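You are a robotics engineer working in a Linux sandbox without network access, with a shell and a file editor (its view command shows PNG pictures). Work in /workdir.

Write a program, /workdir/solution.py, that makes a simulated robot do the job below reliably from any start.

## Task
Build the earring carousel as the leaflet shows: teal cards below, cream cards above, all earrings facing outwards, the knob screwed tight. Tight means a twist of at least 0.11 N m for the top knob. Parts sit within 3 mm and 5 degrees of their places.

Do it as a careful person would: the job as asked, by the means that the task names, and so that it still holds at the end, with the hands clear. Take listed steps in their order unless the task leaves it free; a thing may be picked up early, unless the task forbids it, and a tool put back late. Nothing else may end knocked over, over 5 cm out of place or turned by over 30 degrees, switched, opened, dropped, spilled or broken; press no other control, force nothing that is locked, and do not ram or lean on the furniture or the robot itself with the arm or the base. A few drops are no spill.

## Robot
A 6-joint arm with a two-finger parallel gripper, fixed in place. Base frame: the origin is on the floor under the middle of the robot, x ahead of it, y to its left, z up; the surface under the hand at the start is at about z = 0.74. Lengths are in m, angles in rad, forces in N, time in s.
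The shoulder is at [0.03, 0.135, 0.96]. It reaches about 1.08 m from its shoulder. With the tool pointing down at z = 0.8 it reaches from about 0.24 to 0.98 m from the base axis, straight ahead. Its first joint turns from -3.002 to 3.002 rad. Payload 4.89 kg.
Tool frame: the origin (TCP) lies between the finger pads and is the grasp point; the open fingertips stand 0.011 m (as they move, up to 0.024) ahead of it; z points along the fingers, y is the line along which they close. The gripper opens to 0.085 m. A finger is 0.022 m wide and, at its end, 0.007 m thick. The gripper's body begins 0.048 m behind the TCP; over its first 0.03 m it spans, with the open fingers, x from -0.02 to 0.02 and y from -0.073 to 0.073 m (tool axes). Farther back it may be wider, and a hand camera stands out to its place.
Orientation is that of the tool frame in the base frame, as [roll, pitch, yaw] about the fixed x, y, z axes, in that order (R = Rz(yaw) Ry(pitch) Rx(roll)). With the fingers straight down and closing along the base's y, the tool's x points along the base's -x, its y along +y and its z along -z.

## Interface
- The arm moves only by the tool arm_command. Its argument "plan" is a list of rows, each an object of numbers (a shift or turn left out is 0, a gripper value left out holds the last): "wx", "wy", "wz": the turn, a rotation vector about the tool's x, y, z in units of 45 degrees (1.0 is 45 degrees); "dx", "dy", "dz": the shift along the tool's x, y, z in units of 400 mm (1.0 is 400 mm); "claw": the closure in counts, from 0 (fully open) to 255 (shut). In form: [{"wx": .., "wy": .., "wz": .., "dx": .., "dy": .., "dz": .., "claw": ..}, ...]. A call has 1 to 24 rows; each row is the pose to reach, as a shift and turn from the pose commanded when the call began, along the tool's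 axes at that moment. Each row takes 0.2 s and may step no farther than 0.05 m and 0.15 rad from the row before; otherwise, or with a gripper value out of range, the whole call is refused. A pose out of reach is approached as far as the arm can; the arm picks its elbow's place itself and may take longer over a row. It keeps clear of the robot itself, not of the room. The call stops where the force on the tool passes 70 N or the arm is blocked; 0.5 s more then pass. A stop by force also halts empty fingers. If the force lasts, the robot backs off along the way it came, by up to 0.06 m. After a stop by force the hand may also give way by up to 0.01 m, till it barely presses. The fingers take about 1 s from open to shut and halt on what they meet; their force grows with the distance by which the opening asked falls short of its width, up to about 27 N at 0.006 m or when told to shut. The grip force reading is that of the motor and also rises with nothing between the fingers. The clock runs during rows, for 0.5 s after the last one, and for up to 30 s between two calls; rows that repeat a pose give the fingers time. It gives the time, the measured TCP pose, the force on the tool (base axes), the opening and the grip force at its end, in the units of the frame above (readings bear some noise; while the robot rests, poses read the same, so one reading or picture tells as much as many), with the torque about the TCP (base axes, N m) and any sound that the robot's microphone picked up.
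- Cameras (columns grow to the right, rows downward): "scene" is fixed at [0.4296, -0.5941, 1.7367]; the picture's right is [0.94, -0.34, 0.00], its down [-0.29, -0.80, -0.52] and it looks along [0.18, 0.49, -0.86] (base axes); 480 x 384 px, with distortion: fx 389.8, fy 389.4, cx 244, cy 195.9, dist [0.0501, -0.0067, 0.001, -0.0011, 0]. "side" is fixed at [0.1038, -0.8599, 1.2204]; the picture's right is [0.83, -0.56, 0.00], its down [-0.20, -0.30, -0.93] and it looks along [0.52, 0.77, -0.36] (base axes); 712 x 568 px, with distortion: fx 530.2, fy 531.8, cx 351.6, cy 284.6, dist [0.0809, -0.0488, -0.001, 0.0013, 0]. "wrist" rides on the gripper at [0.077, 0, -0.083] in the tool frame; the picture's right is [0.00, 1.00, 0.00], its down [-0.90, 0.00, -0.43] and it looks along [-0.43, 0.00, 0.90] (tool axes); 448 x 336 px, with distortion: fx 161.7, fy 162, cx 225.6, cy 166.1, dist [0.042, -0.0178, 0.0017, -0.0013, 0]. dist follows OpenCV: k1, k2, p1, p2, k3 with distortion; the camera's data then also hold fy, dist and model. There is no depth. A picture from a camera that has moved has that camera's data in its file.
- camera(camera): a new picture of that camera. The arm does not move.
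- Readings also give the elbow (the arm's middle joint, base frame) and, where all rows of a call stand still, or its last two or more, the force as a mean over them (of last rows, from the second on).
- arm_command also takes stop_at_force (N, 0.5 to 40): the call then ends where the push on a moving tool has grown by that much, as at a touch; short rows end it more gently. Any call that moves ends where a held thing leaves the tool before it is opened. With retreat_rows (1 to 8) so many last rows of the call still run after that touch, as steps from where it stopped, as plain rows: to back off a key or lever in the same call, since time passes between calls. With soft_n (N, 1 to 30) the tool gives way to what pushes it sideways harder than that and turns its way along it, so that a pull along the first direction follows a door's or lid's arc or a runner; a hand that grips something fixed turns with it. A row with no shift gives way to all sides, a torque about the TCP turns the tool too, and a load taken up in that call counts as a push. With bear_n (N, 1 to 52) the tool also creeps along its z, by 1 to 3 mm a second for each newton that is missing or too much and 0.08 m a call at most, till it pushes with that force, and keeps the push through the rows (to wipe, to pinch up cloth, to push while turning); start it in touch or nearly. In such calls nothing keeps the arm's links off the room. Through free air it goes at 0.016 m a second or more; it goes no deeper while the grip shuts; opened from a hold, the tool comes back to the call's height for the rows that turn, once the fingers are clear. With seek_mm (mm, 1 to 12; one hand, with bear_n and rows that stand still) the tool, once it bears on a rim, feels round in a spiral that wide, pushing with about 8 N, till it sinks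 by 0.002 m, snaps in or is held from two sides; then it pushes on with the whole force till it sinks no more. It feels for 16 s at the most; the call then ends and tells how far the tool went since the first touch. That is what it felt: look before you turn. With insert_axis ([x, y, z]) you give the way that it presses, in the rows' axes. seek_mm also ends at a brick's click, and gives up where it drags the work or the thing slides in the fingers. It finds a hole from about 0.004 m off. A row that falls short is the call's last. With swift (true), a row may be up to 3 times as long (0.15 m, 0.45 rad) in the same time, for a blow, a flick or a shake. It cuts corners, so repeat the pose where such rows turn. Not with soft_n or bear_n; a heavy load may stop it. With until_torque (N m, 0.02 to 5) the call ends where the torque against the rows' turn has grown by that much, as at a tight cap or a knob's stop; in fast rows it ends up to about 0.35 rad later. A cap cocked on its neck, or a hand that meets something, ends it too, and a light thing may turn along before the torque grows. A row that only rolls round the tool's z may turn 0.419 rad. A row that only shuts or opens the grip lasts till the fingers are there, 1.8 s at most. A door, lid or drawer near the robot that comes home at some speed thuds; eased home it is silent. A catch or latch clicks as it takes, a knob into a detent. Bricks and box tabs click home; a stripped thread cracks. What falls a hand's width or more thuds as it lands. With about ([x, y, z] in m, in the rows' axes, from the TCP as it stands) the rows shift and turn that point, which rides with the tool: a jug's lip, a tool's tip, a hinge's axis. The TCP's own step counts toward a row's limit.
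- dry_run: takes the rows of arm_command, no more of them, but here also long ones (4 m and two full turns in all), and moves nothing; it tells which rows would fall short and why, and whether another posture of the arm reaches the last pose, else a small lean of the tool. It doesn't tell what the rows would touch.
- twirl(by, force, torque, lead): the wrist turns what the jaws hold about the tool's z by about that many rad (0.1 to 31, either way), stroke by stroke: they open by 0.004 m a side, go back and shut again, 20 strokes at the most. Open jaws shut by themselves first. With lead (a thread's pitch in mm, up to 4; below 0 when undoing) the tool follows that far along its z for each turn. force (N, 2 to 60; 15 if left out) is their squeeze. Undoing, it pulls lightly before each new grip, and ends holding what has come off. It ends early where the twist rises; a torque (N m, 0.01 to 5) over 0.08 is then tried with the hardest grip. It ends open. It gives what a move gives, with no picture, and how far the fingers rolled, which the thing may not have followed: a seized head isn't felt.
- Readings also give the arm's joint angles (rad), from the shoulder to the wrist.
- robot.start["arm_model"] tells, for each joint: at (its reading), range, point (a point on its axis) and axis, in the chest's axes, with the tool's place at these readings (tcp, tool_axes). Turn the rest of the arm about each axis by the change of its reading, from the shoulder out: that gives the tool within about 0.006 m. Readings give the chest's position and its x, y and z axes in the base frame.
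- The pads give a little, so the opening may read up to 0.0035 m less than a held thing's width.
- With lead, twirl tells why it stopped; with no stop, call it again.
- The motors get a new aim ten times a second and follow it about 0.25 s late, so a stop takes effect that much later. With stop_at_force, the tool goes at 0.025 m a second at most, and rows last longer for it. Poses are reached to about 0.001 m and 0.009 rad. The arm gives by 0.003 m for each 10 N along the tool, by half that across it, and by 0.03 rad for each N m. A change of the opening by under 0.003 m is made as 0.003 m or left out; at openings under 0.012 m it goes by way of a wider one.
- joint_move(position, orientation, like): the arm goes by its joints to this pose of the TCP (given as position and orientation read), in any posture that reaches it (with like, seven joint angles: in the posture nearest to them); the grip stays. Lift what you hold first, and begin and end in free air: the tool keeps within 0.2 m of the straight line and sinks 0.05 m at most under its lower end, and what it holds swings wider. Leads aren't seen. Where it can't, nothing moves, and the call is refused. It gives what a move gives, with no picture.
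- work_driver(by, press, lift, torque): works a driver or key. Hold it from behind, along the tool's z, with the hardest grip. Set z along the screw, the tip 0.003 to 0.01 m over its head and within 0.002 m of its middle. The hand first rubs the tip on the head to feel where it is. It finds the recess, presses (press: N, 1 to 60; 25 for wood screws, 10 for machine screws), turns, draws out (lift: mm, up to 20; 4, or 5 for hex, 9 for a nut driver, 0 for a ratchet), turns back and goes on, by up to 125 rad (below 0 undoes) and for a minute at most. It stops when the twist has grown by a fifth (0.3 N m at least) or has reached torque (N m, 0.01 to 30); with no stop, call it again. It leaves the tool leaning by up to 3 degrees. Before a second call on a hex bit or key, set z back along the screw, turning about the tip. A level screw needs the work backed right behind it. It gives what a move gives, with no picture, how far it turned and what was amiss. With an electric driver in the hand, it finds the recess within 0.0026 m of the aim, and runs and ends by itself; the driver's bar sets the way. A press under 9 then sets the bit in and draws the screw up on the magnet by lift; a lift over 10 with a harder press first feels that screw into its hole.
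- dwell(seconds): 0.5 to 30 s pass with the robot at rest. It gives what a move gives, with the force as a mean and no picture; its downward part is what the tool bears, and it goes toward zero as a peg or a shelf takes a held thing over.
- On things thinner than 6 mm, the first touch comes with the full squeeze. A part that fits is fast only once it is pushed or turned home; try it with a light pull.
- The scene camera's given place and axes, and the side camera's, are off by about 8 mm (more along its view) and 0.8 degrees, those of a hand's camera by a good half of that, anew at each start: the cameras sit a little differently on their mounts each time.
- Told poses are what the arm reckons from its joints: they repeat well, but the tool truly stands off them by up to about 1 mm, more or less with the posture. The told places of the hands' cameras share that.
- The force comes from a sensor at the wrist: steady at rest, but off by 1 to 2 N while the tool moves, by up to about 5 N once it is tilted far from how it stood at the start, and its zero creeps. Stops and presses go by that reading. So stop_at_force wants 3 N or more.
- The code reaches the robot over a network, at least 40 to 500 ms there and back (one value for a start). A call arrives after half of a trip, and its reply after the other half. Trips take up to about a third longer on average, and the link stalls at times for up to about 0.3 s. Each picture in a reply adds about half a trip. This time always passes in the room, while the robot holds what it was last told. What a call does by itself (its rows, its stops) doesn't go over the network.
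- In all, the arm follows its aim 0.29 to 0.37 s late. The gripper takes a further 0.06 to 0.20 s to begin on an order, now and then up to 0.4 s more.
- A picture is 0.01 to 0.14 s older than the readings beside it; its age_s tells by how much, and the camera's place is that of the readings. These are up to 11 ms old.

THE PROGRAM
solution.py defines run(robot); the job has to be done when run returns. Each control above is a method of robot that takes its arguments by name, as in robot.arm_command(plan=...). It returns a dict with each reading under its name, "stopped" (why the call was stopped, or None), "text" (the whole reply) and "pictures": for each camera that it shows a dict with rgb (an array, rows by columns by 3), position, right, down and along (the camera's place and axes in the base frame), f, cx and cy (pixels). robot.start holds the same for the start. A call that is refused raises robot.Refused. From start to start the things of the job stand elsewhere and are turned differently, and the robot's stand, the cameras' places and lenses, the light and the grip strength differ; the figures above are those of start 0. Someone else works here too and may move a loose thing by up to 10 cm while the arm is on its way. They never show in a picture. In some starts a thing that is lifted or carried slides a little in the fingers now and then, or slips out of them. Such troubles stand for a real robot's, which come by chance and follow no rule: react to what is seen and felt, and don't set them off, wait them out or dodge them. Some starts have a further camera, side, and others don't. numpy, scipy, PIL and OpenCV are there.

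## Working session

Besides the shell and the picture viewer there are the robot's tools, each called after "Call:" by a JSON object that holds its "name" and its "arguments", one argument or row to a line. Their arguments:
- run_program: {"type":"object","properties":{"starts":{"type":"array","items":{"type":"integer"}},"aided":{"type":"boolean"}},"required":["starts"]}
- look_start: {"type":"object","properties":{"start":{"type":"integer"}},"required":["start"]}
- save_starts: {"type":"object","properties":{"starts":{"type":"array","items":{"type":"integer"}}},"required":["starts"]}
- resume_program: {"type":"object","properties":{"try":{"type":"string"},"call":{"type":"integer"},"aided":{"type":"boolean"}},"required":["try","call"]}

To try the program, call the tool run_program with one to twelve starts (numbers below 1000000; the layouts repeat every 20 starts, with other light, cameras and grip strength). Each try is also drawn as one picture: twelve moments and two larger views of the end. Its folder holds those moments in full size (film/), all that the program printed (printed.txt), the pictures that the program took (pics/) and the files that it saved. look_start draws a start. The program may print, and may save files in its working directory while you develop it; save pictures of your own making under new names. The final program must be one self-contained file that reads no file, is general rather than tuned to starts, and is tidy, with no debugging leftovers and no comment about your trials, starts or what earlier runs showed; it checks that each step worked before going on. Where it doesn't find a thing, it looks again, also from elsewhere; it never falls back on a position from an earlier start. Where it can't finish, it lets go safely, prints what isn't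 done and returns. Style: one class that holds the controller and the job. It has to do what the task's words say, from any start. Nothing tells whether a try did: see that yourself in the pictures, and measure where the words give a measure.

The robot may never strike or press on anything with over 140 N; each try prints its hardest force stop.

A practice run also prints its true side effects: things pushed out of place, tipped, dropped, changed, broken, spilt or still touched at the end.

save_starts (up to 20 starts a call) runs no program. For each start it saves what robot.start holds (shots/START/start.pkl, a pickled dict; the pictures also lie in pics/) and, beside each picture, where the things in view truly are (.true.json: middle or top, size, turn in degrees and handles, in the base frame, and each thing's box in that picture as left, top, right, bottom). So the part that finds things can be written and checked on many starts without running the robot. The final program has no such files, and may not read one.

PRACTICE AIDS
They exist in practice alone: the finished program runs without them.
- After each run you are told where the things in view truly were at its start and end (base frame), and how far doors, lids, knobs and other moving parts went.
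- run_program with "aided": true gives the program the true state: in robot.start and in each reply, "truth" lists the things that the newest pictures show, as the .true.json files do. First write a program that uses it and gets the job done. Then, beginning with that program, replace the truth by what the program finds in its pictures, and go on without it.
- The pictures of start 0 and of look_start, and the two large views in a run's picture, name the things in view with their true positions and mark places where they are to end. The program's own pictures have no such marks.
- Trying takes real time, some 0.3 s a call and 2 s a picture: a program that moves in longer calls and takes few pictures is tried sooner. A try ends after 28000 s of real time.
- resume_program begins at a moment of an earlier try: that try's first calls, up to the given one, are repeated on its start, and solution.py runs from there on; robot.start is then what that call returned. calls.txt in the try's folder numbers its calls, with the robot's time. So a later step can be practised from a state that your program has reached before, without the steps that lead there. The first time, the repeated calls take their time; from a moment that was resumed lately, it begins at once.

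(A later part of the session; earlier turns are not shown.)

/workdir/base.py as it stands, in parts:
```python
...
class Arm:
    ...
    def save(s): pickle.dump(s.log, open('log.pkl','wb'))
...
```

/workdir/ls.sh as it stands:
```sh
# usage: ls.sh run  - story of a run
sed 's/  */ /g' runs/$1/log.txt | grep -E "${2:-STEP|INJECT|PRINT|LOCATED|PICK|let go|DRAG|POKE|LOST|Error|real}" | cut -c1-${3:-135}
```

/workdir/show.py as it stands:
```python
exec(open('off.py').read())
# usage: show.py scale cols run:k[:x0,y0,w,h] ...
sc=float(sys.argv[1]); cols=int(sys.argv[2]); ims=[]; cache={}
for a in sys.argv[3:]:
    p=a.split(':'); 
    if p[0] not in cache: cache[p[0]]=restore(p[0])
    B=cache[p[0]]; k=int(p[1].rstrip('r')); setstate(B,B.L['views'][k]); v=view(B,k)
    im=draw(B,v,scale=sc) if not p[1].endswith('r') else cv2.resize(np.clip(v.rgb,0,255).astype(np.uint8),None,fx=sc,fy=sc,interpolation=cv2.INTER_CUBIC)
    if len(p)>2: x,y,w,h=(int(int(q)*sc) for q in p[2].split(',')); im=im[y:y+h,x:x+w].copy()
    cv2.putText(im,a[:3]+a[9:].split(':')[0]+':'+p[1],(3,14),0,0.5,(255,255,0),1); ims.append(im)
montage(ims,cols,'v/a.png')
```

Call:
{"name": "run_program", "arguments": {
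  "starts": [1012,1015,1016,1017,1018,1019,1020,1021,1022],
  "aided": true
}}

```text
start 1012: the program ran to its end; ended at 951 s after 392 calls; force stops 0; side effects: none; picture: runs/080_start1012/film.png
truly, at the start (base frame, m): carousel foot middle [0.655, -0.044, 0.842], turned -105.0 degrees; bearing ring middle [0.573, 0.361, 0.745], turned -157.0 degrees; spacer tube middle [0.649, 0.474, 0.767], turned 87.0 degrees; large tier middle [0.596, 0.182, 0.76], turned -155.0 degrees; earring card middle [0.847, 0.406, 0.782], turned -88.0 degrees; earring card middle [0.854, 0.202, 0.782], turned -88.0 degrees; earring card middle [0.798, -0.146, 0.782], turned -94.0 degrees; earring card middle [0.793, -0.214, 0.782], turned -94.0 degrees; small tier middle [0.424, -0.233, 0.775], turned 86.0 degrees; earring card middle [0.849, 0.338, 0.782], turned -88.0 degrees; earring card middle [0.857, 0.134, 0.782], turned -88.0 degrees; earring card middle [0.802, -0.078, 0.782], turned -94.0 degrees; earring card middle [0.784, -0.35, 0.782], turned -94.0 degrees; top knob middle [0.648, -0.364, 0.749], turned -147.0 degrees; earring card middle [0.789, -0.282, 0.782], turned -94.0 degrees; card rack middle [0.795, -0.214, 0.751], turned -94.0 degrees
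truly, at the end (base frame, m): carousel foot middle [0.655, -0.045, 0.842], turned -105.0 degrees; bearing ring middle [0.656, -0.044, 0.761], turned -158.0 degrees; spacer tube middle [0.656, -0.045, 0.834], turned 63.0 degrees; large tier middle [0.656, -0.045, 0.786], turned -160.0 degrees; earring card middle [0.635, 0.012, 0.806], turned -160.0 degrees; earring card middle [0.599, -0.066, 0.806], turned -70.0 degrees; earring card middle [0.677, -0.102, 0.806], turned 20.0 degrees; earring card middle [0.711, -0.025, 0.806], turned 110.0 degrees; small tier middle [0.656, -0.045, 0.896], turned 111.0 degrees; earring card middle [0.642, -0.005, 0.901], turned -159.0 degrees; earring card middle [0.616, -0.06, 0.901], turned -69.0 degrees; earring card middle [0.696, -0.03, 0.901], turned 111.0 degrees; earring card middle [0.671, -0.085, 0.901], turned 21.0 degrees; top knob middle [0.655, -0.045, 0.941], turned -142.0 degrees; card rack middle [0.795, -0.214, 0.751], turned -94.0 degrees; earring card middle [0.789, -0.282, 0.782], turned -94.0 degrees
The carousel is built.

start 1015: the program ran to its end; ended at 912 s after 404 calls; force stops 0; side effects: none; picture: runs/080_start1015/film.png
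truly, at the start (base frame, m): carousel foot middle [0.614, -0.073, 0.842], turned 66.0 degrees; bearing ring middle [0.696, 0.054, 0.745], turned 95.0 degrees; spacer tube middle [0.715, 0.199, 0.767], turned -159.0 degrees; large tier middle [0.582, 0.206, 0.76], turned 164.0 degrees; earring card middle [0.793, 0.336, 0.782], turned -90.0 degrees; earring card middle [0.793, 0.132, 0.782], turned -90.0 degrees; earring card middle [0.775, -0.263, 0.782], turned -91.0 degrees; earring card middle [0.774, -0.331, 0.782], turned -91.0 degrees; small tier middle [0.612, -0.286, 0.775], turned 39.0 degrees; earring card middle [0.793, 0.268, 0.782], turned -90.0 degrees; earring card middle [0.793, 0.064, 0.782], turned -90.0 degrees; earring card middle [0.777, -0.195, 0.782], turned -91.0 degrees; earring card middle [0.771, -0.467, 0.782], turned -91.0 degrees; top knob middle [0.621, -0.403, 0.749], turned 36.0 degrees; earring card middle [0.793, 0.2, 0.782], turned -90.0 degrees; card rack middle [0.795, 0.2, 0.751], turned -90.0 degrees
truly, at the end (base frame, m): carousel foot middle [0.695, -0.068, 0.842], turned 66.0 degrees; bearing ring middle [0.695, -0.068, 0.761], turned 92.0 degrees; spacer tube middle [0.695, -0.068, 0.834], turned -153.0 degrees; large tier middle [0.695, -0.068, 0.786], turned 159.0 degrees; earring card middle [0.638, -0.046, 0.806], turned -111.0 degrees; earring card middle [0.673, -0.124, 0.806], turned -21.0 degrees; earring card middle [0.751, -0.09, 0.806], turned 69.0 degrees; earring card middle [0.717, -0.011, 0.806], turned 159.0 degrees; small tier middle [0.695, -0.068, 0.896], turned 69.0 degrees; earring card middle [0.681, -0.108, 0.901], turned -21.0 degrees; earring card middle [0.735, -0.084, 0.901], turned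 69.0 degrees; earring card middle [0.711, -0.029, 0.901], turned 158.0 degrees; earring card middle [0.656, -0.053, 0.901], turned -111.0 degrees; top knob middle [0.695, -0.068, 0.941], turned 43.0 degrees; card rack middle [0.776, -0.331, 0.751], turned -91.0 degrees; earring card middle [0.773, -0.399, 0.782], turned -91.0 degrees
The carousel is built.

start 1016: the program ran to its end; ended at 1245 s after 491 calls; force stops 0; side effects: none; picture: runs/080_start1016/film.png
truly, at the start (base frame, m): carousel foot middle [0.697, -0.054, 0.842], turned 61.0 degrees; bearing ring middle [0.724, 0.434, 0.745], turned 31.0 degrees; spacer tube middle [0.808, 0.45, 0.767], turned 115.0 degrees; large tier middle [0.637, 0.192, 0.76], turned -122.0 degrees; earring card middle [0.874, 0.348, 0.782], turned -81.0 degrees; earring card middle [0.906, 0.147, 0.782], turned -81.0 degrees; earring card middle [0.847, -0.217, 0.782], turned -87.0 degrees; earring card middle [0.851, -0.285, 0.782], turned -87.0 degrees; small tier middle [0.726, -0.252, 0.775], turned 166.0 degrees; earring card middle [0.885, 0.281, 0.782], turned -81.0 degrees; earring card middle [0.917, 0.079, 0.782], turned -81.0 degrees; earring card middle [0.844, -0.149, 0.782], turned -87.0 degrees; earring card middle [0.858, -0.421, 0.782], turned -87.0 degrees; top knob middle [0.66, -0.383, 0.749], turned -50.0 degrees
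truly, at the end (base frame, m): carousel foot middle [0.697, -0.054, 0.842], turned 61.0 degrees; bearing ring middle [0.697, -0.054, 0.761], turned 24.0 degrees; spacer tube middle [0.697, -0.054, 0.834], turned 112.0 degrees; large tier middle [0.697, -0.053, 0.786], turned -114.0 degrees; earring card middle [0.642, -0.028, 0.806], turned -114.0 degrees; earring card middle [0.673, -0.109, 0.806], turned -24.0 degrees; earring card middle [0.722, 0.002, 0.806], turned 156.0 degrees; earring card middle [0.752, -0.078, 0.806], turned 66.0 degrees; small tier middle [0.697, -0.053, 0.896], turned 155.0 degrees; earring card middle [0.714, -0.014, 0.901], turned 155.0 degrees; earring card middle [0.679, -0.092, 0.901], turned -25.0 degrees; earring card middle [0.735, -0.072, 0.901], turned 65.0 degrees; earring card middle [0.658, -0.036, 0.901], turned -115.0 degrees; top knob middle [0.697, -0.054, 0.941], turned -46.0 degrees; card rack middle [0.853, -0.285, 0.751], turned -87.0 degrees; earring card middle [0.855, -0.353, 0.782], turned -87.0 degrees
Setback at cream card 1: the cream card is not seen in its place.
The carousel is built.

start 1017: the program ran to its end; ended at 1260 s after 535 calls; force stops 0; side effects: none; picture: runs/080_start1017/film.png
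truly, at the start (base frame, m): carousel foot middle [0.602, -0.095, 0.842], turned 67.0 degrees; bearing ring middle [0.879, 0.427, 0.745], turned -133.0 degrees; spacer tube middle [0.902, 0.354, 0.767], turned -171.0 degrees; large tier middle [0.563, 0.134, 0.76], turned -81.0 degrees; earring card middle [0.934, 0.237, 0.782], turned -106.0 degrees; earring card middle [0.877, 0.041, 0.782], turned -106.0 degrees; earring card middle [0.778, -0.226, 0.782], turned -91.0 degrees; earring card middle [0.777, -0.294, 0.782], turned -91.0 degrees; small tier middle [0.636, -0.288, 0.775], turned -68.0 degrees; earring card middle [0.915, 0.172, 0.782], turned -106.0 degrees; earring card middle [0.858, -0.024, 0.782], turned -106.0 degrees; earring card middle [0.78, -0.158, 0.782], turned -91.0 degrees; earring card middle [0.774, -0.43, 0.782], turned -91.0 degrees; top knob middle [0.432, -0.352, 0.749], turned 66.0 degrees; earring card middle [0.896, 0.107, 0.782], turned -106.0 degrees
truly, at the end (base frame, m): carousel foot middle [0.602, -0.095, 0.842], turned 67.0 degrees; bearing ring middle [0.603, -0.095, 0.761], turned -157.0 degrees; spacer tube middle [0.602, -0.095, 0.834], turned -179.0 degrees; large tier middle [0.602, -0.095, 0.786], turned -111.0 degrees; earring card middle [0.546, -0.072, 0.806], turned -111.0 degrees; earring card middle [0.659, -0.116, 0.806], turned 69.0 degrees; earring card middle [0.581, -0.151, 0.806], turned -21.0 degrees; earring card middle [0.625, -0.039, 0.806], turned 159.0 degrees; small tier middle [0.602, -0.095, 0.896], turned -112.0 degrees; earring card middle [0.564, -0.079, 0.901], turned -112.0 degrees; earring card middle [0.618, -0.055, 0.901], turned 158.0 degrees; earring card middle [0.642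, -0.111, 0.901], turned 68.0 degrees; earring card middle [0.587, -0.135, 0.901], turned -22.0 degrees; top knob middle [0.602, -0.095, 0.941], turned 94.0 degrees; card rack middle [0.779, -0.294, 0.751], turned -91.0 degrees; earring card middle [0.776, -0.362, 0.782], turned -91.0 degrees
Setback at the large tier: the arm stopped in row 9: the held thing left the tool; the commanded pose is now the measured one.
Setback at teal card 2: the arm stopped in row 7: the held thing left the tool; the commanded pose is now the measured one.
Setback at teal card 4: the arm stopped in row 4: the held thing left the tool; the commanded pose is now the measured one.
The carousel is built.

start 1018: the program ran to its end; ended at 1083 s after 413 calls; force stops 0; side effects: none; picture: runs/080_start1018/film.png
truly, at the start (base frame, m): carousel foot middle [0.608, -0.187, 0.842], turned -78.0 degrees; bearing ring middle [0.64, 0.305, 0.745], turned -124.0 degrees; spacer tube middle [0.591, -0.072, 0.767], turned -1.0 degrees; large tier middle [0.543, 0.064, 0.76], turned 109.0 degrees; earring card middle [0.773, 0.221, 0.782], turned -76.0 degrees; earring card middle [0.823, 0.023, 0.782], turned -76.0 degrees; earring card middle [0.753, -0.336, 0.782], turned -89.0 degrees; earring card middle [0.754, -0.404, 0.782], turned -89.0 degrees; small tier middle [0.573, -0.485, 0.775], turned -115.0 degrees; earring card middle [0.79, 0.155, 0.782], turned -76.0 degrees; earring card middle [0.84, -0.043, 0.782], turned -76.0 degrees; earring card middle [0.751, -0.268, 0.782], turned -89.0 degrees; earring card middle [0.758, -0.54, 0.782], turned -89.0 degrees; top knob middle [0.686, -0.366, 0.749], turned -106.0 degrees; earring card middle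 [0.807, 0.089, 0.782], turned -76.0 degrees; card rack middle [0.809, 0.089, 0.751], turned -76.0 degrees
truly, at the end (base frame, m): carousel foot middle [0.608, -0.187, 0.842], turned -78.0 degrees; bearing ring middle [0.608, -0.187, 0.761], turned -92.0 degrees; spacer tube middle [0.608, -0.187, 0.834], turned 1.0 degrees; large tier middle [0.608, -0.187, 0.786], turned 66.0 degrees; earring card middle [0.584, -0.243, 0.806], turned -24.0 degrees; earring card middle [0.663, -0.212, 0.806], turned 66.0 degrees; earring card middle [0.632, -0.133, 0.806], turned 156.0 degrees; earring card middle [0.553, -0.162, 0.806], turned -114.0 degrees; small tier middle [0.608, -0.187, 0.896], turned -114.0 degrees; earring card middle [0.626, -0.148, 0.901], turned 156.0 degrees; earring card middle [0.591, -0.226, 0.901], turned -24.0 degrees; earring card middle [0.645, -0.203, 0.901], turned 66.0 degrees; earring card middle [0.569, -0.17, 0.901], turned -114.0 degrees; top knob middle [0.608, -0.187, 0.941], turned -102.0 degrees; earring card middle [0.807, 0.089, 0.782], turned -76.0 degrees; card rack middle [0.756, -0.404, 0.751], turned -89.0 degrees
The carousel is built.

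start 1019: the program ran to its end; ended at 953 s after 405 calls; force stops 0; side effects: none; picture: runs/080_start1019/film.png
truly, at the start (base frame, m): carousel foot middle [0.567, -0.231, 0.842], turned -90.0 degrees; bearing ring middle [0.813, -0.145, 0.745], turned -112.0 degrees; spacer tube middle [0.631, 0.183, 0.767], turned -129.0 degrees; large tier middle [0.498, 0.018, 0.76], turned -176.0 degrees; earring card middle [0.742, 0.18, 0.782], turned -91.0 degrees; earring card middle [0.739, -0.024, 0.782], turned -91.0 degrees; earring card middle [0.746, -0.342, 0.782], turned -77.0 degrees; earring card middle [0.761, -0.408, 0.782], turned -77.0 degrees; small tier middle [0.568, -0.459, 0.775], turned -176.0 degrees; earring card middle [0.741, 0.112, 0.782], turned -91.0 degrees; earring card middle [0.739, -0.092, 0.782], turned -91.0 degrees; earring card middle [0.73, -0.276, 0.782], turned -77.0 degrees; earring card middle [0.793, -0.54, 0.782], turned -77.0 degrees; top knob middle [0.605, -0.357, 0.749], turned 72.0 degrees
truly, at the end (base frame, m): carousel foot middle [0.567, -0.231, 0.842], turned -90.0 degrees; bearing ring middle [0.566, -0.231, 0.761], turned -160.0 degrees; spacer tube middle [0.566, -0.231, 0.834], turned -131.0 degrees; large tier middle [0.566, -0.23, 0.786], turned -179.0 degrees; earring card middle [0.567, -0.291, 0.806], turned 1.0 degrees; earring card middle [0.566, -0.171, 0.806], turned -179.0 degrees; earring card middle [0.627, -0.23, 0.806], turned 91.0 degrees; earring card middle [0.506, -0.232, 0.806], turned -89.0 degrees; small tier middle [0.567, -0.231, 0.896], turned -179.0 degrees; earring card middle [0.567, -0.189, 0.901], turned -179.0 degrees; earring card middle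 [0.609, -0.23, 0.901], turned 91.0 degrees; earring card middle [0.568, -0.274, 0.901], turned 1.0 degrees; earring card middle [0.524, -0.232, 0.901], turned -89.0 degrees; top knob middle [0.567, -0.231, 0.941], turned 82.0 degrees; card rack middle [0.763, -0.408, 0.751], turned -77.0 degrees; earring card middle [0.74, 0.044, 0.782], turned -91.0 degrees
The carousel is built.

start 1020: the program ran to its end; ended at 1607 s after 691 calls; force stops 0; side effects: none; picture: runs/080_start1020/film.png
truly, at the start (base frame, m): carousel foot middle [0.538, -0.06, 0.842], turned 79.0 degrees; bearing ring middle [0.797, 0.428, 0.745], turned 68.0 degrees; spacer tube middle [0.786, 0.105, 0.767], turned -164.0 degrees; large tier middle [0.469, 0.152, 0.76], turned -132.0 degrees; earring card middle [0.718, 0.209, 0.782], turned -94.0 degrees; earring card middle [0.705, 0.005, 0.782], turned -94.0 degrees; earring card middle [0.807, -0.246, 0.782], turned -87.0 degrees; earring card middle [0.81, -0.313, 0.782], turned -87.0 degrees; small tier middle [0.49, -0.281, 0.775], turned -128.0 degrees; earring card middle [0.713, 0.141, 0.782], turned -94.0 degrees; earring card middle [0.7, -0.063, 0.782], turned -94.0 degrees; earring card middle [0.803, -0.178, 0.782], turned -87.0 degrees; earring card middle [0.817, -0.449, 0.782], turned -87.0 degrees; top knob middle [0.694, -0.358, 0.749], turned 153.0 degrees; earring card middle [0.709, 0.073, 0.782], turned -94.0 degrees
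truly, at the end (base frame, m): carousel foot middle [0.538, -0.06, 0.842], turned 79.0 degrees; bearing ring middle [0.538, -0.059, 0.761], turned -2.0 degrees; spacer tube middle [0.538, -0.059, 0.834], turned 178.0 degrees; large tier middle [0.539, -0.059, 0.786], turned -137.0 degrees; earring card middle [0.584, -0.018, 0.806], turned 133.0 degrees; earring card middle [0.494, -0.1, 0.806], turned -47.0 degrees; earring card middle [0.497, -0.015, 0.806], turned -137.0 degrees; earring card middle [0.581, -0.103, 0.806], turned 43.0 degrees; small tier middle [0.538, -0.059, 0.896], turned -137.0 degrees; earring card middle [0.569, -0.03, 0.901], turned 133.0 degrees; earring card middle [0.507, -0.088, 0.901], turned -47.0 degrees; earring card middle [0.508, -0.028, 0.901], turned -137.0 degrees; earring card middle [0.567, -0.091, 0.901], turned 43.0 degrees; top knob middle [0.538, -0.06, 0.941], turned 151.0 degrees; earring card middle [0.71, 0.073, 0.782], turned -94.0 degrees; card rack middle [0.711, 0.073, 0.751], turned -94.0 degrees
Setback at cream card 3: the arm stopped in row 5: the held thing left the tool; the commanded pose is now the measured one.
Setback at cream card 4: the arm stopped in row 4: the held thing left the tool; the commanded pose is now the measured one.
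Setback at cream card 4: the fingers did not close on the cream card.
Setback at cream card 4: the fingers did not close on the cream card.
The carousel is built.

start 1021: the program ran to its end; ended at 1017 s after 455 calls; force stops 0; side effects: none; picture: runs/080_start1021/film.png
truly, at the start (base frame, m): carousel foot middle [0.522, -0.202, 0.842], turned 178.0 degrees; bearing ring middle [0.617, 0.223, 0.745], turned 160.0 degrees; spacer tube middle [0.598, 0.156, 0.767], turned -3.0 degrees; large tier middle [0.545, 0.011, 0.76], turned 19.0 degrees; earring card middle [0.684, 0.153, 0.782], turned -89.0 degrees; earring card middle [0.688, -0.051, 0.782], turned -89.0 degrees; earring card middle [0.743, -0.382, 0.782], turned -90.0 degrees; earring card middle [0.743, -0.45, 0.782], turned -90.0 degrees; small tier middle [0.613, -0.374, 0.775], turned -78.0 degrees; earring card middle [0.685, 0.085, 0.782], turned -89.0 degrees; earring card middle [0.69, -0.119, 0.782], turned -89.0 degrees; earring card middle [0.743, -0.314, 0.782], turned -90.0 degrees; earring card middle [0.743, -0.586, 0.782], turned -90.0 degrees; top knob middle [0.594, -0.634, 0.749], turned 8.0 degrees
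truly, at the end (base frame, m): carousel foot middle [0.522, -0.202, 0.842], turned 178.0 degrees; bearing ring middle [0.522, -0.201, 0.761], turned 154.0 degrees; spacer tube middle [0.522, -0.202, 0.834], turned -24.0 degrees; large tier middle [0.522, -0.201, 0.786], turned 20.0 degrees; earring card middle [0.579, -0.18, 0.806], turned 110.0 degrees; earring card middle [0.466, -0.221, 0.806], turned -70.0 degrees; earring card middle [0.5, -0.145, 0.806], turned -160.0 degrees; earring card middle [0.543, -0.258, 0.806], turned 20.0 degrees; small tier middle [0.522, -0.201, 0.896], turned -70.0 degrees; earring card middle [0.562, -0.187, 0.901], turned 110.0 degrees; earring card middle [0.507, -0.162, 0.901], turned -160.0 degrees; earring card middle [0.537, -0.24, 0.901], turned 20.0 degrees; earring card middle [0.483, -0.215, 0.901], turned -70.0 degrees; top knob middle [0.522, -0.202, 0.941], turned 12.0 degrees; card rack middle [0.745, -0.45, 0.751], turned -90.0 degrees; earring card middle [0.743, -0.518, 0.782], turned -90.0 degrees
Setback at the ring: the arm stopped in row 8: the held thing left the tool; the commanded pose is now the measured one.
The carousel is built.

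start 1022: the program ran to its end; ended at 976 s after 401 calls; force stops 0; side effects: none; picture: runs/080_start1022/film.png
truly, at the start (base frame, m): carousel foot middle [0.647, -0.149, 0.842], turned 2.0 degrees; bearing ring middle [0.723, 0.202, 0.745], turned 168.0 degrees; spacer tube middle [0.861, 0.309, 0.767], turned -126.0 degrees; large tier middle [0.653, 0.041, 0.76], turned -77.0 degrees; earring card middle [0.846, 0.191, 0.782], turned -90.0 degrees; earring card middle [0.847, -0.013, 0.782], turned -90.0 degrees; earring card middle [0.863, -0.262, 0.782], turned -89.0 degrees; earring card middle [0.864, -0.33, 0.782], turned -89.0 degrees; small tier middle [0.7, -0.381, 0.775], turned -73.0 degrees; earring card middle [0.846, 0.123, 0.782], turned -90.0 degrees; earring card middle [0.848, -0.081, 0.782], turned -90.0 degrees; earring card middle [0.861, -0.194, 0.782], turned -89.0 degrees; earring card middle [0.867, -0.466, 0.782], turned -89.0 degrees; top knob middle [0.682, -0.49, 0.749], turned 146.0 degrees; earring card middle [0.865, -0.398, 0.782], turned -89.0 degrees
truly, at the end (base frame, m): carousel foot middle [0.647, -0.149, 0.842], turned 2.0 degrees; bearing ring middle [0.648, -0.149, 0.761], turned 169.0 degrees; spacer tube middle [0.647, -0.149, 0.834], turned -133.0 degrees; large tier middle [0.647, -0.149, 0.786], turned -69.0 degrees; earring card middle [0.627, -0.092, 0.806], turned -159.0 degrees; earring card middle [0.704, -0.127, 0.806], turned 111.0 degrees; earring card middle [0.669, -0.205, 0.806], turned 21.0 degrees; earring card middle [0.59, -0.17, 0.806], turned -69.0 degrees; small tier middle [0.647, -0.149, 0.896], turned -69.0 degrees; earring card middle [0.633,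 -0.11, 0.901], turned -160.0 degrees; earring card middle [0.687, -0.134, 0.901], turned 111.0 degrees; earring card middle [0.663, -0.189, 0.901], turned 21.0 degrees; earring card middle [0.607, -0.164, 0.901], turned -69.0 degrees; top knob middle [0.647, -0.149, 0.941], turned 149.0 degrees; card rack middle [0.866, -0.33, 0.751], turned -89.0 degrees; earring card middle [0.865, -0.398, 0.782], turned -89.0 degrees
The carousel is built.
```

```bash
cd /workdir && cp final.py solution.py && cmp final.py final_079.py && sh ls.sh 080_start1012 "STEP 1[1-9]|measure|ENTER|entered|STOP|seated|PICK|let go" 190 | tail -62
```

```text
[281 736s] measure rack v [64] True 63/63 move [0.8 0.1 0. 0. 0. 0.3] err [-0.5 1. 1. ] yaw 0.0 tilt 0
[281 736s] seated cream card 41/41 move [-0. 0.1 0.1 -0. -0.4 0. ] err [0.8 0.9 0.5] yaw 0.3 tilt 0
[281 736s] PICK cream card tilt 30 gyaw -90.0 roll -1.5 span 0.72 gaps [20. 20. 20. 20. 20. 20. 20.]
[284 742s] measure rack v [65] True 60/60 move [-0.6 1.4 0. 0. 0. -0.1] err [ 0.1 -0.4 1. ] yaw 0.0 tilt 0
[288 749s] ENTER roll -0.7 gaps [20. 5.4 14.8 20. 20. 20. 20. ] held err [ 1.3 -0.4 0.2] yaw 0.2 tilt 0
[291 754s] measure small tier v [66] True 170/192 move [-0.5 0.1 0. 0. 0. -0. ] err [-0.3 0.3 0.5] yaw 0.2 tilt 0
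[293 760s] entered [0.1 0.5] h 5.8 F [1.6, -1.9, 1.6]
[294 761s] let go at 0.5 F [1.9, -0.8, 1.1]
[299 770s] measure foot v [67] True 138/218 move [-0.9 1.6 0. 0. 0. 0.5] err [ 0.4 2. -0. ] yaw 0.0 tilt 0
[299 770s] seated cream card 41/41 move [-0. -1.2 0.2 0.3 -0.3 -0. ] err [-0.8 -0.6 0.5] yaw 0.7 tilt 2
[299 770s] STEP 12 cream card 2
[302 774s] measure rack v [68] True 34/34 move [ 0.3 -1.5 0. 0. 0. 0.1] err [-0.2 1.1 1. ] yaw 0.0 tilt 0
[302 774s] seated cream card 39/41 move [ 0. 0.4 0. 0. -0.2 0.1] err [1.3 1.2 0.5] yaw 0.3 tilt 0
[302 774s] PICK cream card tilt 30 gyaw 90.0 roll 1.7 span 0.73 gaps [20. 20. 20. 20. 20. 20. 20.]
[305 778s] measure rack v [69] True 52/52 move [-0.5 -0.5 0. 0. 0. -0.1] err [0.2 1.6 1. ] yaw 0.0 tilt 0
[309 786s] ENTER roll 1.0 gaps [20. 5.4 14.9 20. 20. 20. 20. ] held err [1.4 1.6 0.7] yaw 0.3 tilt 0
[312 792s] measure small tier v [70] True 98/116 move [ 0.1 -1.5 0. 0. 0. -0.2] err [0. 0.7 0.5] yaw 0.5 tilt 0
[314 797s] entered [-0.1 1.5] h 5.7 F [-0.2, -0.5, -0.2]
[315 799s] let go at 0.8 F [-0.1, 0.3, 0.3]
[320 807s] measure foot v [71] False 74/222 move [-2.8 0.1 0. 0. 0. 2.8] err [ 0.4 2. -0. ] yaw 0.0 tilt 0
[320 807s] seated cream card 33/39 move [ 0.1 1.4 0.1 -0.2 1.6 0.2] err [1.9 3. 0.5] yaw -0.5 tilt 3
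[320 807s] STEP 13 cream card 3
[323 812s] measure rack v [72] True 37/37 move [ 0.3 -1.2 0. 0. 0. 0.2] err [-0.3 0.8 1. ] yaw 0.0 tilt 0
[323 812s] seated cream card 38/41 move [ 0.1 0.5 -0.1 0.1 0.2 -0. ] err [1.8 1.1 0.5] yaw 0.3 tilt 1
[323 812s] PICK cream card tilt 30 gyaw 90.0 roll 1.1 span 0.66 gaps [20. 20. 20. 20. 20. 20. 20.]
[326 816s] measure rack v [73] True 52/52 move [-0.9 0. 0. 0. 0. -0. ] err [0.6 0.7 1. ] yaw 0.0 tilt 0
[330 823s] ENTER roll -0.8 gaps [20. 5.5 14.2 20. 20. 20. 20. ] held err [0.8 1.2 0.3] yaw 0.2 tilt 0
[333 829s] measure small tier v [74] True 75/126 move [-0.3 -1.6 0. 0. 0. 0.4] err [-0.3 0.4 0.5] yaw -0.1 tilt 0
[335 835s] entered [ 1.6 -0.3] h 5.8 F [1.2, -1.3, 1.2]
[336 836s] let go at 0.8 F [1.9, -1.8, 0.9]
[341 845s] measure foot v [75] True 130/209 move [ 0.6 -2.8 0. 0. 0. -0. ] err [ 0.9 -0.9 -0. ] yaw 0.0 tilt 0
[341 845s] seated cream card 38/38 move [ 0.1 0.6 -0.2 -0.1 1.1 -0.2] err [-0.9 1.8 0.5] yaw -0.1 tilt 3
[341 845s] STEP 14 cream card 4
[344 850s] measure rack v [76] True 52/52 move [ 0.5 0.7 0. 0. 0. -0.2] err [0.1 0. 1. ] yaw 0.0 tilt 0
[344 850s] seated cream card 22/39 move [-0.1 -0.7 0.4 0.5 -1.1 0.2] err [ 2.4 -0.3 0.5] yaw 0.1 tilt 1
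[344 850s] PICK cream card tilt 40 gyaw -90.0 roll -2.1 span 0.67 gaps [20. 20. 20. 20. 20. 20. 4.]
[347 858s] measure rack v [77] True 56/56 move [0.4 0.4 0. 0. 0. 0. ] err [-0.4 -0.3 1. ] yaw 0.0 tilt 0
[351 865s] ENTER roll 1.1 gaps [20. 5.3 14.1 20. 20. 20. 20. ] held err [ 0.9 -0.3 0.3] yaw 0.2 tilt 0
[355 874s] measure small tier v [78] True 47/120 move [ 0.7 1.2 0. 0. 0. -0.3] err [0.1 0.5 0.5] yaw -0.4 tilt 0
[357 880s] entered [0.7 1.2] h 5.8 F [-0.1, -0.5, -0.7]
[358 881s] let go at 0.7 F [-0.7, -0.8, -0.7]
[363 890s] measure foot v [79] True 118/178 move [1. 1.7 0. 0. 0. 0.1] err [ 2. 0.8 -0. ] yaw 0.0 tilt 0
[363 890s] seated cream card 27/28 move [ 0.1 -1. -0.2 0.1 1. 0.1] err [-1.6 -0.1 0.5] yaw -0.3 tilt 3
[363 890s] STEP 15 the check of the cream cards
[366 894s] measure foot v [80] True 103/164 move [ 0.1 0. 0. 0. 0. -0.7] err [ 2.1 0.8 -0. ] yaw 0.0 tilt 0
[366 894s] seated cream card 27/27 move [ 0.1 -0.5 -0.2 0.1 0.8 0.1] err [-1.3 -0.5 0.5] yaw -1.0 tilt 3
[370 905s] measure foot v [81] True 114/194 move [-0.6 -2.3 0. 0. 0. 0.3] err [ 1.4 -1.5 -0. ] yaw 0.0 tilt 0
[370 905s] seated cream card 29/29 move [ 0.1 0.7 -0.1 -0.1 0.6 0.2] err [-0.7 1. 0.5] yaw -0.6 tilt 3
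[374 914s] measure foot v [82] False 108/222 move [-1.7 4.7 0. 0. 0. 2.9] err [ 1.4 -1.5 -0. ] yaw 0.0 tilt 0
[374 914s] seated cream card 25/28 move [ 0.3 -1.1 -0.5 -0.1 2.7 0.1] err [ 0.5 -4. 0.5] yaw -0.6 tilt 3
[377 920s] measure foot v [83] True 110/188 move [-1.9 1.3 0. 0. 0. -0.5] err [-0.5 -0.1 -0. ] yaw 0.0 tilt 0
[377 920s] seated cream card 30/30 move [ 0. 1. -0.1 -0.1 0.3 0.2] err [0.9 1.3 0.5] yaw -1.1 tilt 3
[377 920s] STEP 16 the last check of the teal cards
[380 926s] measure foot v [84] False 104/273 move [ 3.2 -3.4 0. 0. 0. 0.6] err [-0.5 -0.1 -0. ] yaw 0.0 tilt 0
[380 926s] seated teal card 39/39 move [ 0.2 1.5 -0.5 0.2 2.6 0.2] err [-2.6 2.4 0.5] yaw 0.0 tilt 3
[384 938s] measure foot v [85] False 90/293 move [ 4.6 4.8 0. 0. 0. -2.3] err [-0.5 -0.1 -0. ] yaw 0.0 tilt 0
[384 938s] seated teal card 27/29 move [ 0.2 -1.1 -0.2 -0.1 1. 0.1] err [-2. -0.3 0.5] yaw 0.0 tilt 0
[387 942s] measure foot v [86] False 90/229 move [1.2 1.2 0. 0. 0. 1.1] err [-0.5 -0.1 -0. ] yaw 0.0 tilt 0
[387 942s] seated teal card 37/37 move [ 0.2 -1.9 -0.3 0.2 2.2 -0. ] err [-0.3 -2.7 0.5] yaw 0.0 tilt 3
[390 948s] measure foot v [87] False 115/223 move [ 1.4 0.6 0. 0. 0. -0.2] err [-0.5 -0.1 -0. ] yaw 0.0 tilt 0
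[390 948s] seated teal card 39/39 move [ 0. 0.9 -0.1 0. 0.9 0. ] err [1. 1. 0.5] yaw 0.0 tilt 3
[390 948s] STEP 17 clearing the hand
```

```bash
cd /workdir && for r in runs/080_start*; do echo -n "$r: "; grep -E "measure (small|large) tier" $r/log.txt | sed 's/  */ /g' | awk '{for(i=1;i<=NF;i++) if($i ~ /^[0-9]+\/[0-9]+$/){split($i,a,"/"); printf "%s%.2f(%d) ", ($0 ~ /small/ ? "s":"l"), a[1]/(a[2]+0.001), a[2]}} END {print ""}' | cut -c1-700; done; cat runs/079_start1012/pics/402_wrist.json
```

```text
runs/080_start1012: l0.86(255) l0.83(685) l1.00(238) l0.80(347) l0.77(246) l0.75(231) l0.72(225) s1.00(155) s0.98(414) s0.92(226) s0.89(192) s0.84(116) s0.60(126) s0.39(120) 
runs/080_start1015: l0.95(261) l0.91(651) l1.00(237) l0.88(364) l0.87(254) l0.84(222) l0.83(199) s1.00(179) s0.97(447) s0.93(227) s0.89(226) s0.90(226) s0.64(133) s0.69(121) s0.45(120) 
runs/080_start1016: l0.90(230) l0.66(651) l1.00(235) l0.78(344) l0.71(242) l0.76(239) l0.63(210) s1.00(152) s0.96(399) s0.91(229) s0.89(227) s0.62(122) s0.54(115) s0.55(109) s0.54(114) s0.60(117) s0.62(113) s0.64(111) 
runs/080_start1017: l0.83(223) l0.89(635) l0.85(224) l0.88(649) l1.00(240) l0.83(346) l0.82(291) l0.75(224) l0.80(196) s1.00(160) s0.98(395) s0.93(225) s0.92(198) s0.58(128) s0.59(125) s0.52(112) s0.56(123) s0.56(117) s0.57(115) s0.50(126) s0.45(106) 
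runs/080_start1018: l0.91(232) l0.85(681) l1.00(240) l0.78(352) l0.71(256) l0.76(267) l0.79(266) l0.84(276) l0.82(216) s1.00(160) s0.96(421) s0.93(219) s0.96(193) s0.63(130) s0.67(119) s0.61(107) 
runs/080_start1019: l0.97(240) l0.83(628) l1.00(235) l0.79(327) l0.76(301) l0.65(223) l0.69(202) s1.00(158) s0.99(387) s0.93(222) s0.93(184) s0.68(90) s0.67(100) s0.46(116) 
runs/080_start1020: l0.92(268) l0.94(675) l0.99(240) l0.85(339) l0.84(295) l0.75(217) l0.96(51) l1.00(45) l1.00(44) s1.00(154) s0.99(405) s0.92(226) s0.84(191) s0.86(192) s0.85(162) s0.65(113) s0.70(114) s0.69(116) s0.52(120) s0.47(117) s0.53(118) s0.53(118) 
runs/080_start1021: l0.92(266) l0.94(655) l0.99(241) l0.78(337) l0.80(341) l0.80(293) l0.77(228) l0.75(225) l0.71(224) l0.74(215) s0.99(156) s0.99(384) s0.93(220) s0.94(160) s0.94(164) s0.94(173) s0.95(172) s0.62(112) s0.62(117) s0.59(103) 
runs/080_start1022: l0.92(231) l0.90(647) l1.00(235) l0.80(347) l0.78(259) l0.75(238) l0.75(201) s0.99(156) s0.97(388) s0.92(224) s0.87(183) s0.61(125) s0.59(128) s0.60(120) s0.67(118) s0.63(94) 
{"position": [0.6473, 0.0805, 0.9889], "right": [0.9286, 0.3713, 0.0028], "down": [0.1503, -0.3827, 0.9115], "along": [0.3394, -0.846, -0.4112], "f": 161.7, "cx": 225.6, "cy": 166.1, "fy": 162.0, "dist": [0.042, -0.0178, 0.0017, -0.0013, 0], "model": "radial", "age_s": 0.132}
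```

```bash
cd /workdir && python3 show.py 4 3 080_start1012:78:80,0,200,200 080_start1012:74:170,0,200,200 080_start1012:84:140,40,200,200 080_start1012:85:140,40,200,200 080_start1012:86:140,40,200,200 080_start1012:82:140,40,200,200 && python3 -c "
from PIL import Image
im=Image.open('v/a.png'); print(im.size); im.thumbnail((1800,1300)); im.save('v/a.png')"
```

```text
(2400, 1600)
```

View /workdir/v/a.png

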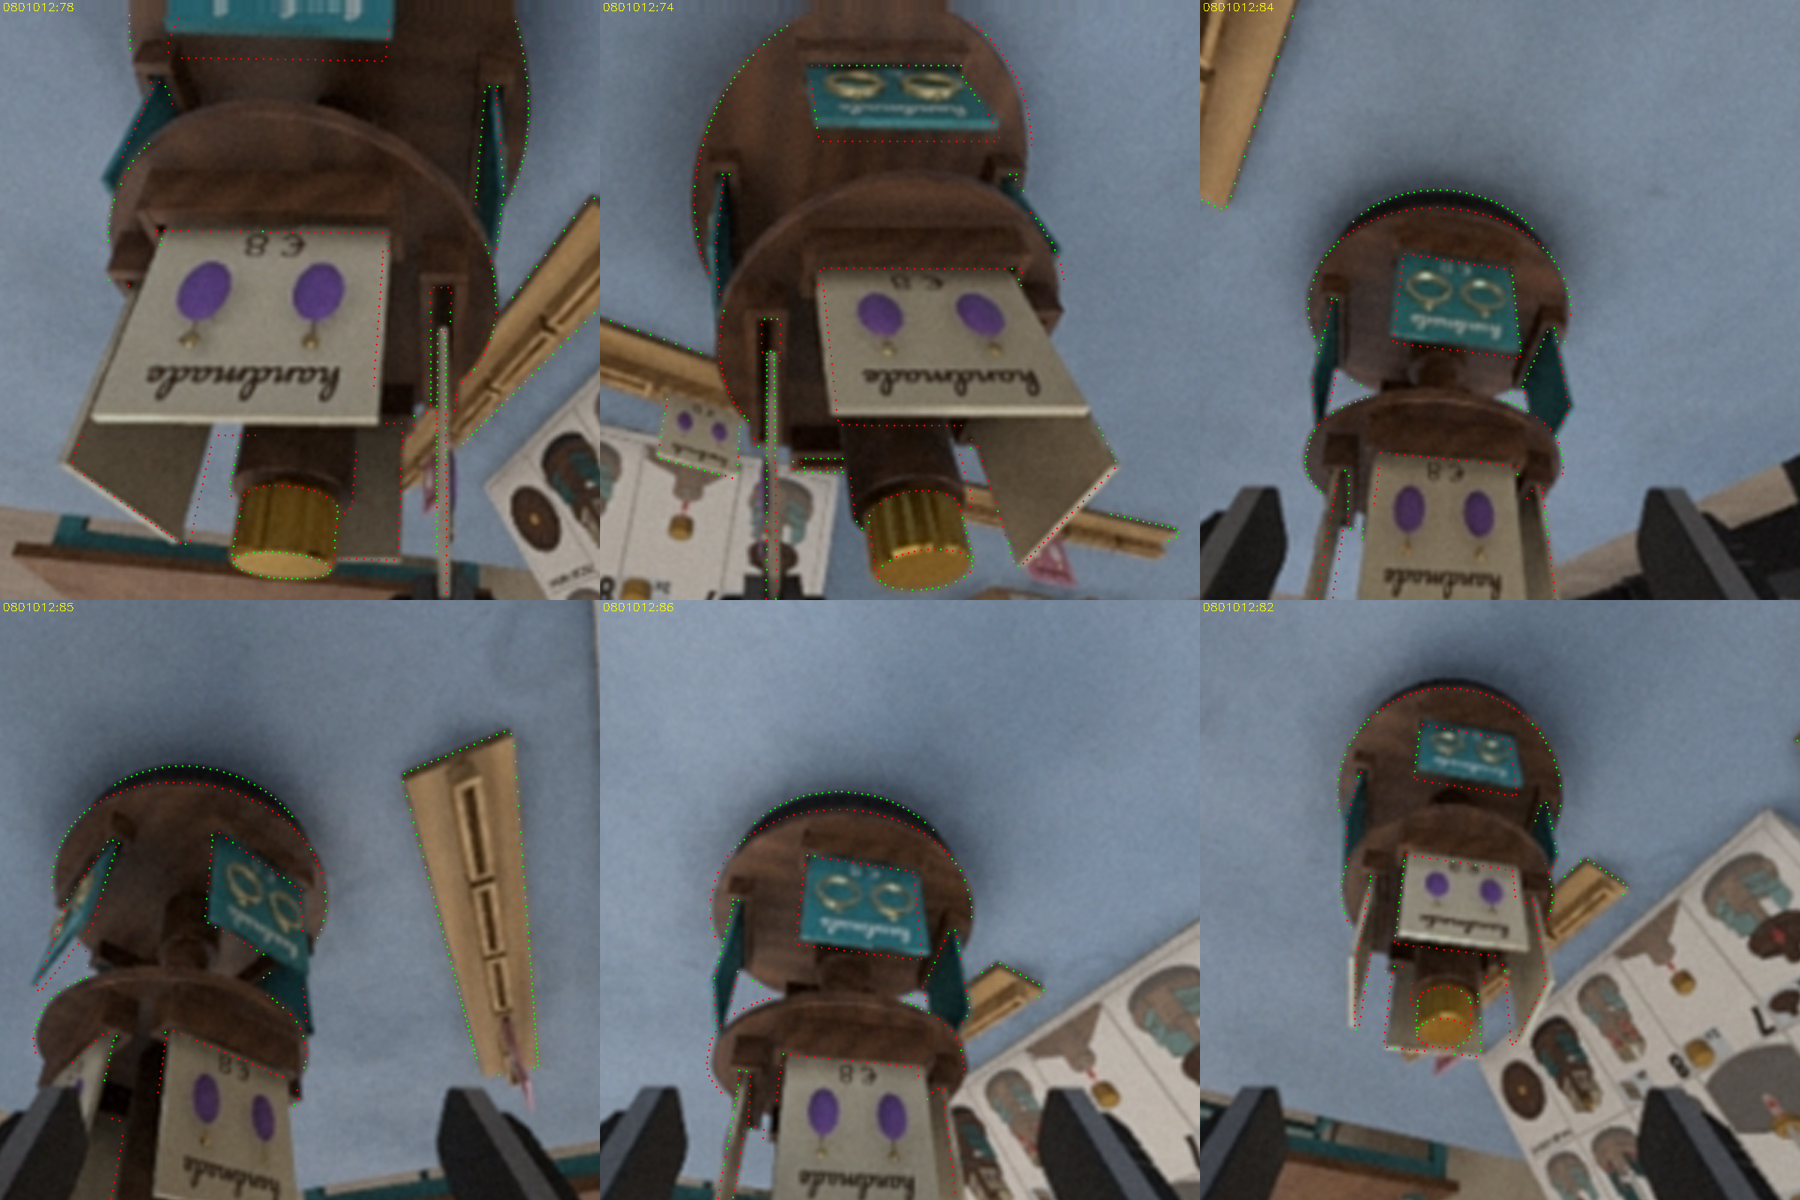

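```bash
cd /workdir && grep -n "^def \|^class " src/a_geom.py src/b_vision.py | cut -c1-140 && sed -n '/^def visible_edges/,/^def bare_table/p' src/b_vision.py | head -170
```

```text
src/a_geom.py:27:def shift(x=0.0, y=0.0, z=0.0):
src/a_geom.py:33:def turn(x=0.0, y=0.0, z=0.0):
src/a_geom.py:40:def nudge(step):
src/a_geom.py:45:def inverse(pose):
src/a_geom.py:49:def step_between(a, b):
src/a_geom.py:55:def between(a, b, stride, angle):
src/a_geom.py:62:def separation(a, b):
src/a_geom.py:67:def nearest_on(path, pose):
src/a_geom.py:74:def apply(pose, points):
src/a_geom.py:78:def unit(vectors):
src/a_geom.py:82:def wrap(angle, period=2 * np.pi):
src/a_geom.py:86:def heading(pose):
src/a_geom.py:90:def apart(a, b, axes=2):
src/a_geom.py:95:def leaning(pose):
src/a_geom.py:100:def centred(pose):
src/a_geom.py:106:def hand_at(point, yaw, tilt=0.0):
src/a_geom.py:113:def prism(outline, bottom, top):
src/a_geom.py:119:def cylinder(radius, bottom, top):
src/a_geom.py:124:def block(x0, x1, y0, y1, bottom, top):
src/a_geom.py:128:def skin(corners, gap):
src/a_geom.py:140:def solid(corners, material=None, gap=4 * MM):
src/a_geom.py:148:def shape(solids, rims=(), **sizes):
src/a_geom.py:156:def tier_shape(radius, orbit, height):
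src/a_geom.py:167:def rack_shape():
src/a_geom.py:174:def card_shape(colour):
src/a_geom.py:179:def round_shape(radius, height, material, hold, bore=None):
src/a_geom.py:209:def make(name, pose, base=None):
src/a_geom.py:214:def middle(thing):
src/a_geom.py:218:def resting(model, rotation, point):
src/a_geom.py:224:def turned_over(model):
src/a_geom.py:229:def overlap(a, b):
src/a_geom.py:238:def fingertip(opening):
src/a_geom.py:243:def pointing_at(point, yaw, tilt):
src/a_geom.py:249:def hand_shape(opening):
src/b_vision.py:31:def resemblance(colours, material):
src/b_vision.py:39:def likeness(colours, material):
src/b_vision.py:44:def pinhole(picture):
src/b_vision.py:55:def project(view, points):
src/b_vision.py:60:def pick_pixels(mask, pixels):
src/b_vision.py:68:def colours_at(view, pixels):
src/b_vision.py:74:def cover(view, model, pose):
src/b_vision.py:84:def sight_lines(view):
src/b_vision.py:90:def depth_image(view, model, pose):
src/b_vision.py:101:def silhouette_worth(views, model, turns, centres, floor):
src/b_vision.py:119:def best_silhouette(views, model, turns, centres, freedom, floor):
src/b_vision.py:130:def pattern(face):
src/b_vision.py:141:def lettering(face):
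src/b_vision.py:146:def hidden(part, eye, points, margin, behind=False):
src/b_vision.py:159:def cut_near(corners, pose):
src/b_vision.py:169:def outline(view, corners, pose):
src/b_vision.py:183:def unhidden(points, eye, pose, others, margin, material=None):
src/b_vision.py:195:def visible_edges(view, model, pose, others, hollows=True):
src/b_vision.py:226:def visible_surface(view, model, pose, others):
src/b_vision.py:235:def find_edges(view, pixels, normals, material, reach):
src/b_vision.py:249:def align(sights, spread, reaches):
src/b_vision.py:281:def even_regions(rgb, usable):
src/b_vision.py:290:def white_balance(view):
src/b_vision.py:297:def bare_table(rgb, usable):
src/b_vision.py:322:def cells_of(points):
src/b_vision.py:328:def onto_map(view, camera, mask, height):
src/b_vision.py:336:def hull_of(points):
src/b_vision.py:342:def depth_within(mask):
src/b_vision.py:347:def cheapest_path(cost, start, end):
src/b_vision.py:367:def lengths_along(points):
src/b_vision.py:371:def resample(points, marks, at):
src/b_vision.py:376:def footprint_peaks(taken, model, yaws, count):
def visible_edges(view, model, pose, others, hollows=True):
    """The edges of a model that should show in a view, as (points, normals, material).

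    others lists (model, pose) of what may hide them. Poses are in the camera's frame.
    """
    eye = inverse(pose)[:3, 3]
    pieces = [(part.corners, part.material, part) for part in model.solids if part.material]
    pieces += [(rim, kind, None) for rim, kind in model.rims
               if unit(eye - rim[0])[2] > 0.25 and (hollows or kind != "hollow")]
    edges = []
    for corners, material, owner in pieces:
        corners = cut_near(corners, pose)
        if len(corners) < 4:
            continue
        points, normals = outline(view, corners, pose)
        pixels = project(view, apply(pose, points))
        keep = pick_pixels(view.valid, pixels + 5 * normals) & pick_pixels(view.valid, pixels - 5 * normals)
        if material == "brass" and any(piece[1] == "brass top" for piece in pieces):
            keep &= points[:, 2] < corners[-1, 2] - MM
        if not keep.any():
            continue
        margin = 1.3 * np.linalg.norm(points.mean(axis=0) - eye) / view.focal[0]
        for part in model.solids:
            if part is not owner and (owner is not None or part.corners[:, 2].max() > corners[0, 2] + MM):
                keep &= ~hidden(part, eye, points, margin, behind=owner is not None)
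        keep[keep] = unhidden(points[keep], eye, pose, others, margin, material)
        if keep.any():
            edges.append((points[keep], normals[keep], material))
    return edges


def visible_surface(view, model, pose, others):
    """The pixels of points on a model's first solid that show in a view, away from the solid's outline."""
    base = model.solids[0]
    points = base.centre + 0.8 * (base.skin[::1 + len(base.skin) // 200] - base.centre)
    points = points[(apply(pose, points)[:, 2] > 15 * MM) & pick_pixels(view.valid, project(view, apply(pose, points)))]
    points = points[unhidden(points, inverse(pose)[:3, 3], pose, others, 2 * MM)]
    return project(view, apply(pose, points))


def find_edges(view, pixels, normals, material, reach):
    """How far along its normal each edge point truly lies, in pixels, and whether an edge was found there."""
    measure, least = CONTRAST[material]
    offsets = np.arange(-reach - 1.0, reach + 1.01, 0.25)
    line = pixels[:, None] + offsets[None, :, None] * normals[:, None]
    aside = 0.6 * normals[:, None, ::-1] * [1, -1]
    profile = measure((colours_at(view, line + aside) + colours_at(view, line - aside)) / 2)
    rise = 4 * ndimage.gaussian_filter1d(profile, 2.0, axis=1, order=1)[:, 3:-3]
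    peak = np.clip(rise.argmax(axis=1), 1, rise.shape[1] - 2)
    before, top, after = (rise[np.arange(len(peak)), peak + k] for k in (-1, 0, 1))
    fraction = np.clip(0.5 * (before - after) / np.minimum(before - 2 * top + after, -1e-6), -1, 1)
    return offsets[peak + 3] + 0.25 * fraction, (top >= np.maximum(before, after)) & (top > least)


def align(sights, spread, reaches):
    """Fits parameters so that models' edges meet those in the pictures.

    A sight is (view, model, place, others): place(parameters) is the model's pose in the camera's frame.
    spread is how far each parameter may plausibly be from zero. Glare and blur make all edges of a material seem
    to lie a little farther in or out, so that is fitted along. Returns the parameters, the number of edge points
    that were confirmed and the number that should have been.
    """
    count = len(spread)
    values, firmness = np.zeros(count), np.r_[spread, np.full(len(CONTRAST), 0.5)] ** -2
    for reach in reaches:
        rows, misses, expected = [np.zeros((0, len(firmness)))], [np.zeros(0)], 0
        for view, model, place, others in sights:
            pose = place(values)
            varied = [place(values + 1e-5 * change) for change in np.eye(count)]
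            for points, normals, material in visible_edges(view, model, pose, others, hollows=reach <= 3):
                pixels = project(view, apply(pose, points))
                miss, found = find_edges(view, pixels, normals, material, reach)
                slopes = [((project(view, apply(p, points)) - pixels) * normals).sum(axis=1) / 1e-5 for p in varied]
                rows.append(np.transpose(slopes + [np.full(len(miss), m == material) for m in CONTRAST])[found])
                misses.append(miss[found])
                expected += len(miss)
        rows, misses = np.vstack(rows), np.concatenate(misses)
        change = np.zeros(len(firmness))
        for scale in np.geomspace(reach, max(0.35, reach / 6), 5):
            weights = 1 / (1 + ((misses - rows @ change) / scale) ** 2) / 0.5 ** 2
            change = np.linalg.solve(rows.T * weights @ rows + np.diag(firmness),
                                     rows.T * weights @ misses - np.r_[values, np.zeros(len(CONTRAST))] * firmness)
        values = values + change[:count]
    return values, np.sum(np.abs(misses) < 0.9), expected


def even_regions(rgb, usable):
    """A picture's smoothed log colours, its regions of even colour as labels, and the size and tone of each region."""
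    smooth = cv2.GaussianBlur(np.log(np.maximum(rgb, 0) + 12), (0, 0), 1.3)
    slope = np.sqrt(sum(cv2.Sobel(smooth, cv2.CV_32F, *d, scale=1 / 8) ** 2 for d in ((1, 0), (0, 1))).sum(axis=2))
    regions = ndimage.label(ndimage.binary_opening((slope < 0.035) & usable, iterations=2))[0]
    sizes = np.bincount(regions.ravel())
    return smooth, regions, sizes, {k: np.median(smooth[regions == k], axis=0) for k in np.flatnonzero(sizes > 60) if k}


def white_balance(view):
    """Gains that give the table its usual colour. It is the bluest of the large even regions."""
    sizes, tones = even_regions(view.rgb, view.valid)[2:]
    main = max(tones, key=lambda k: tones[k] @ [-1, 0, 1] + 0.2 * np.log(sizes[k]))
    return (TABLE_COLOUR / (np.exp(tones[main]) - 12)).astype(np.float32)


def bare_table(rgb, usable):
```

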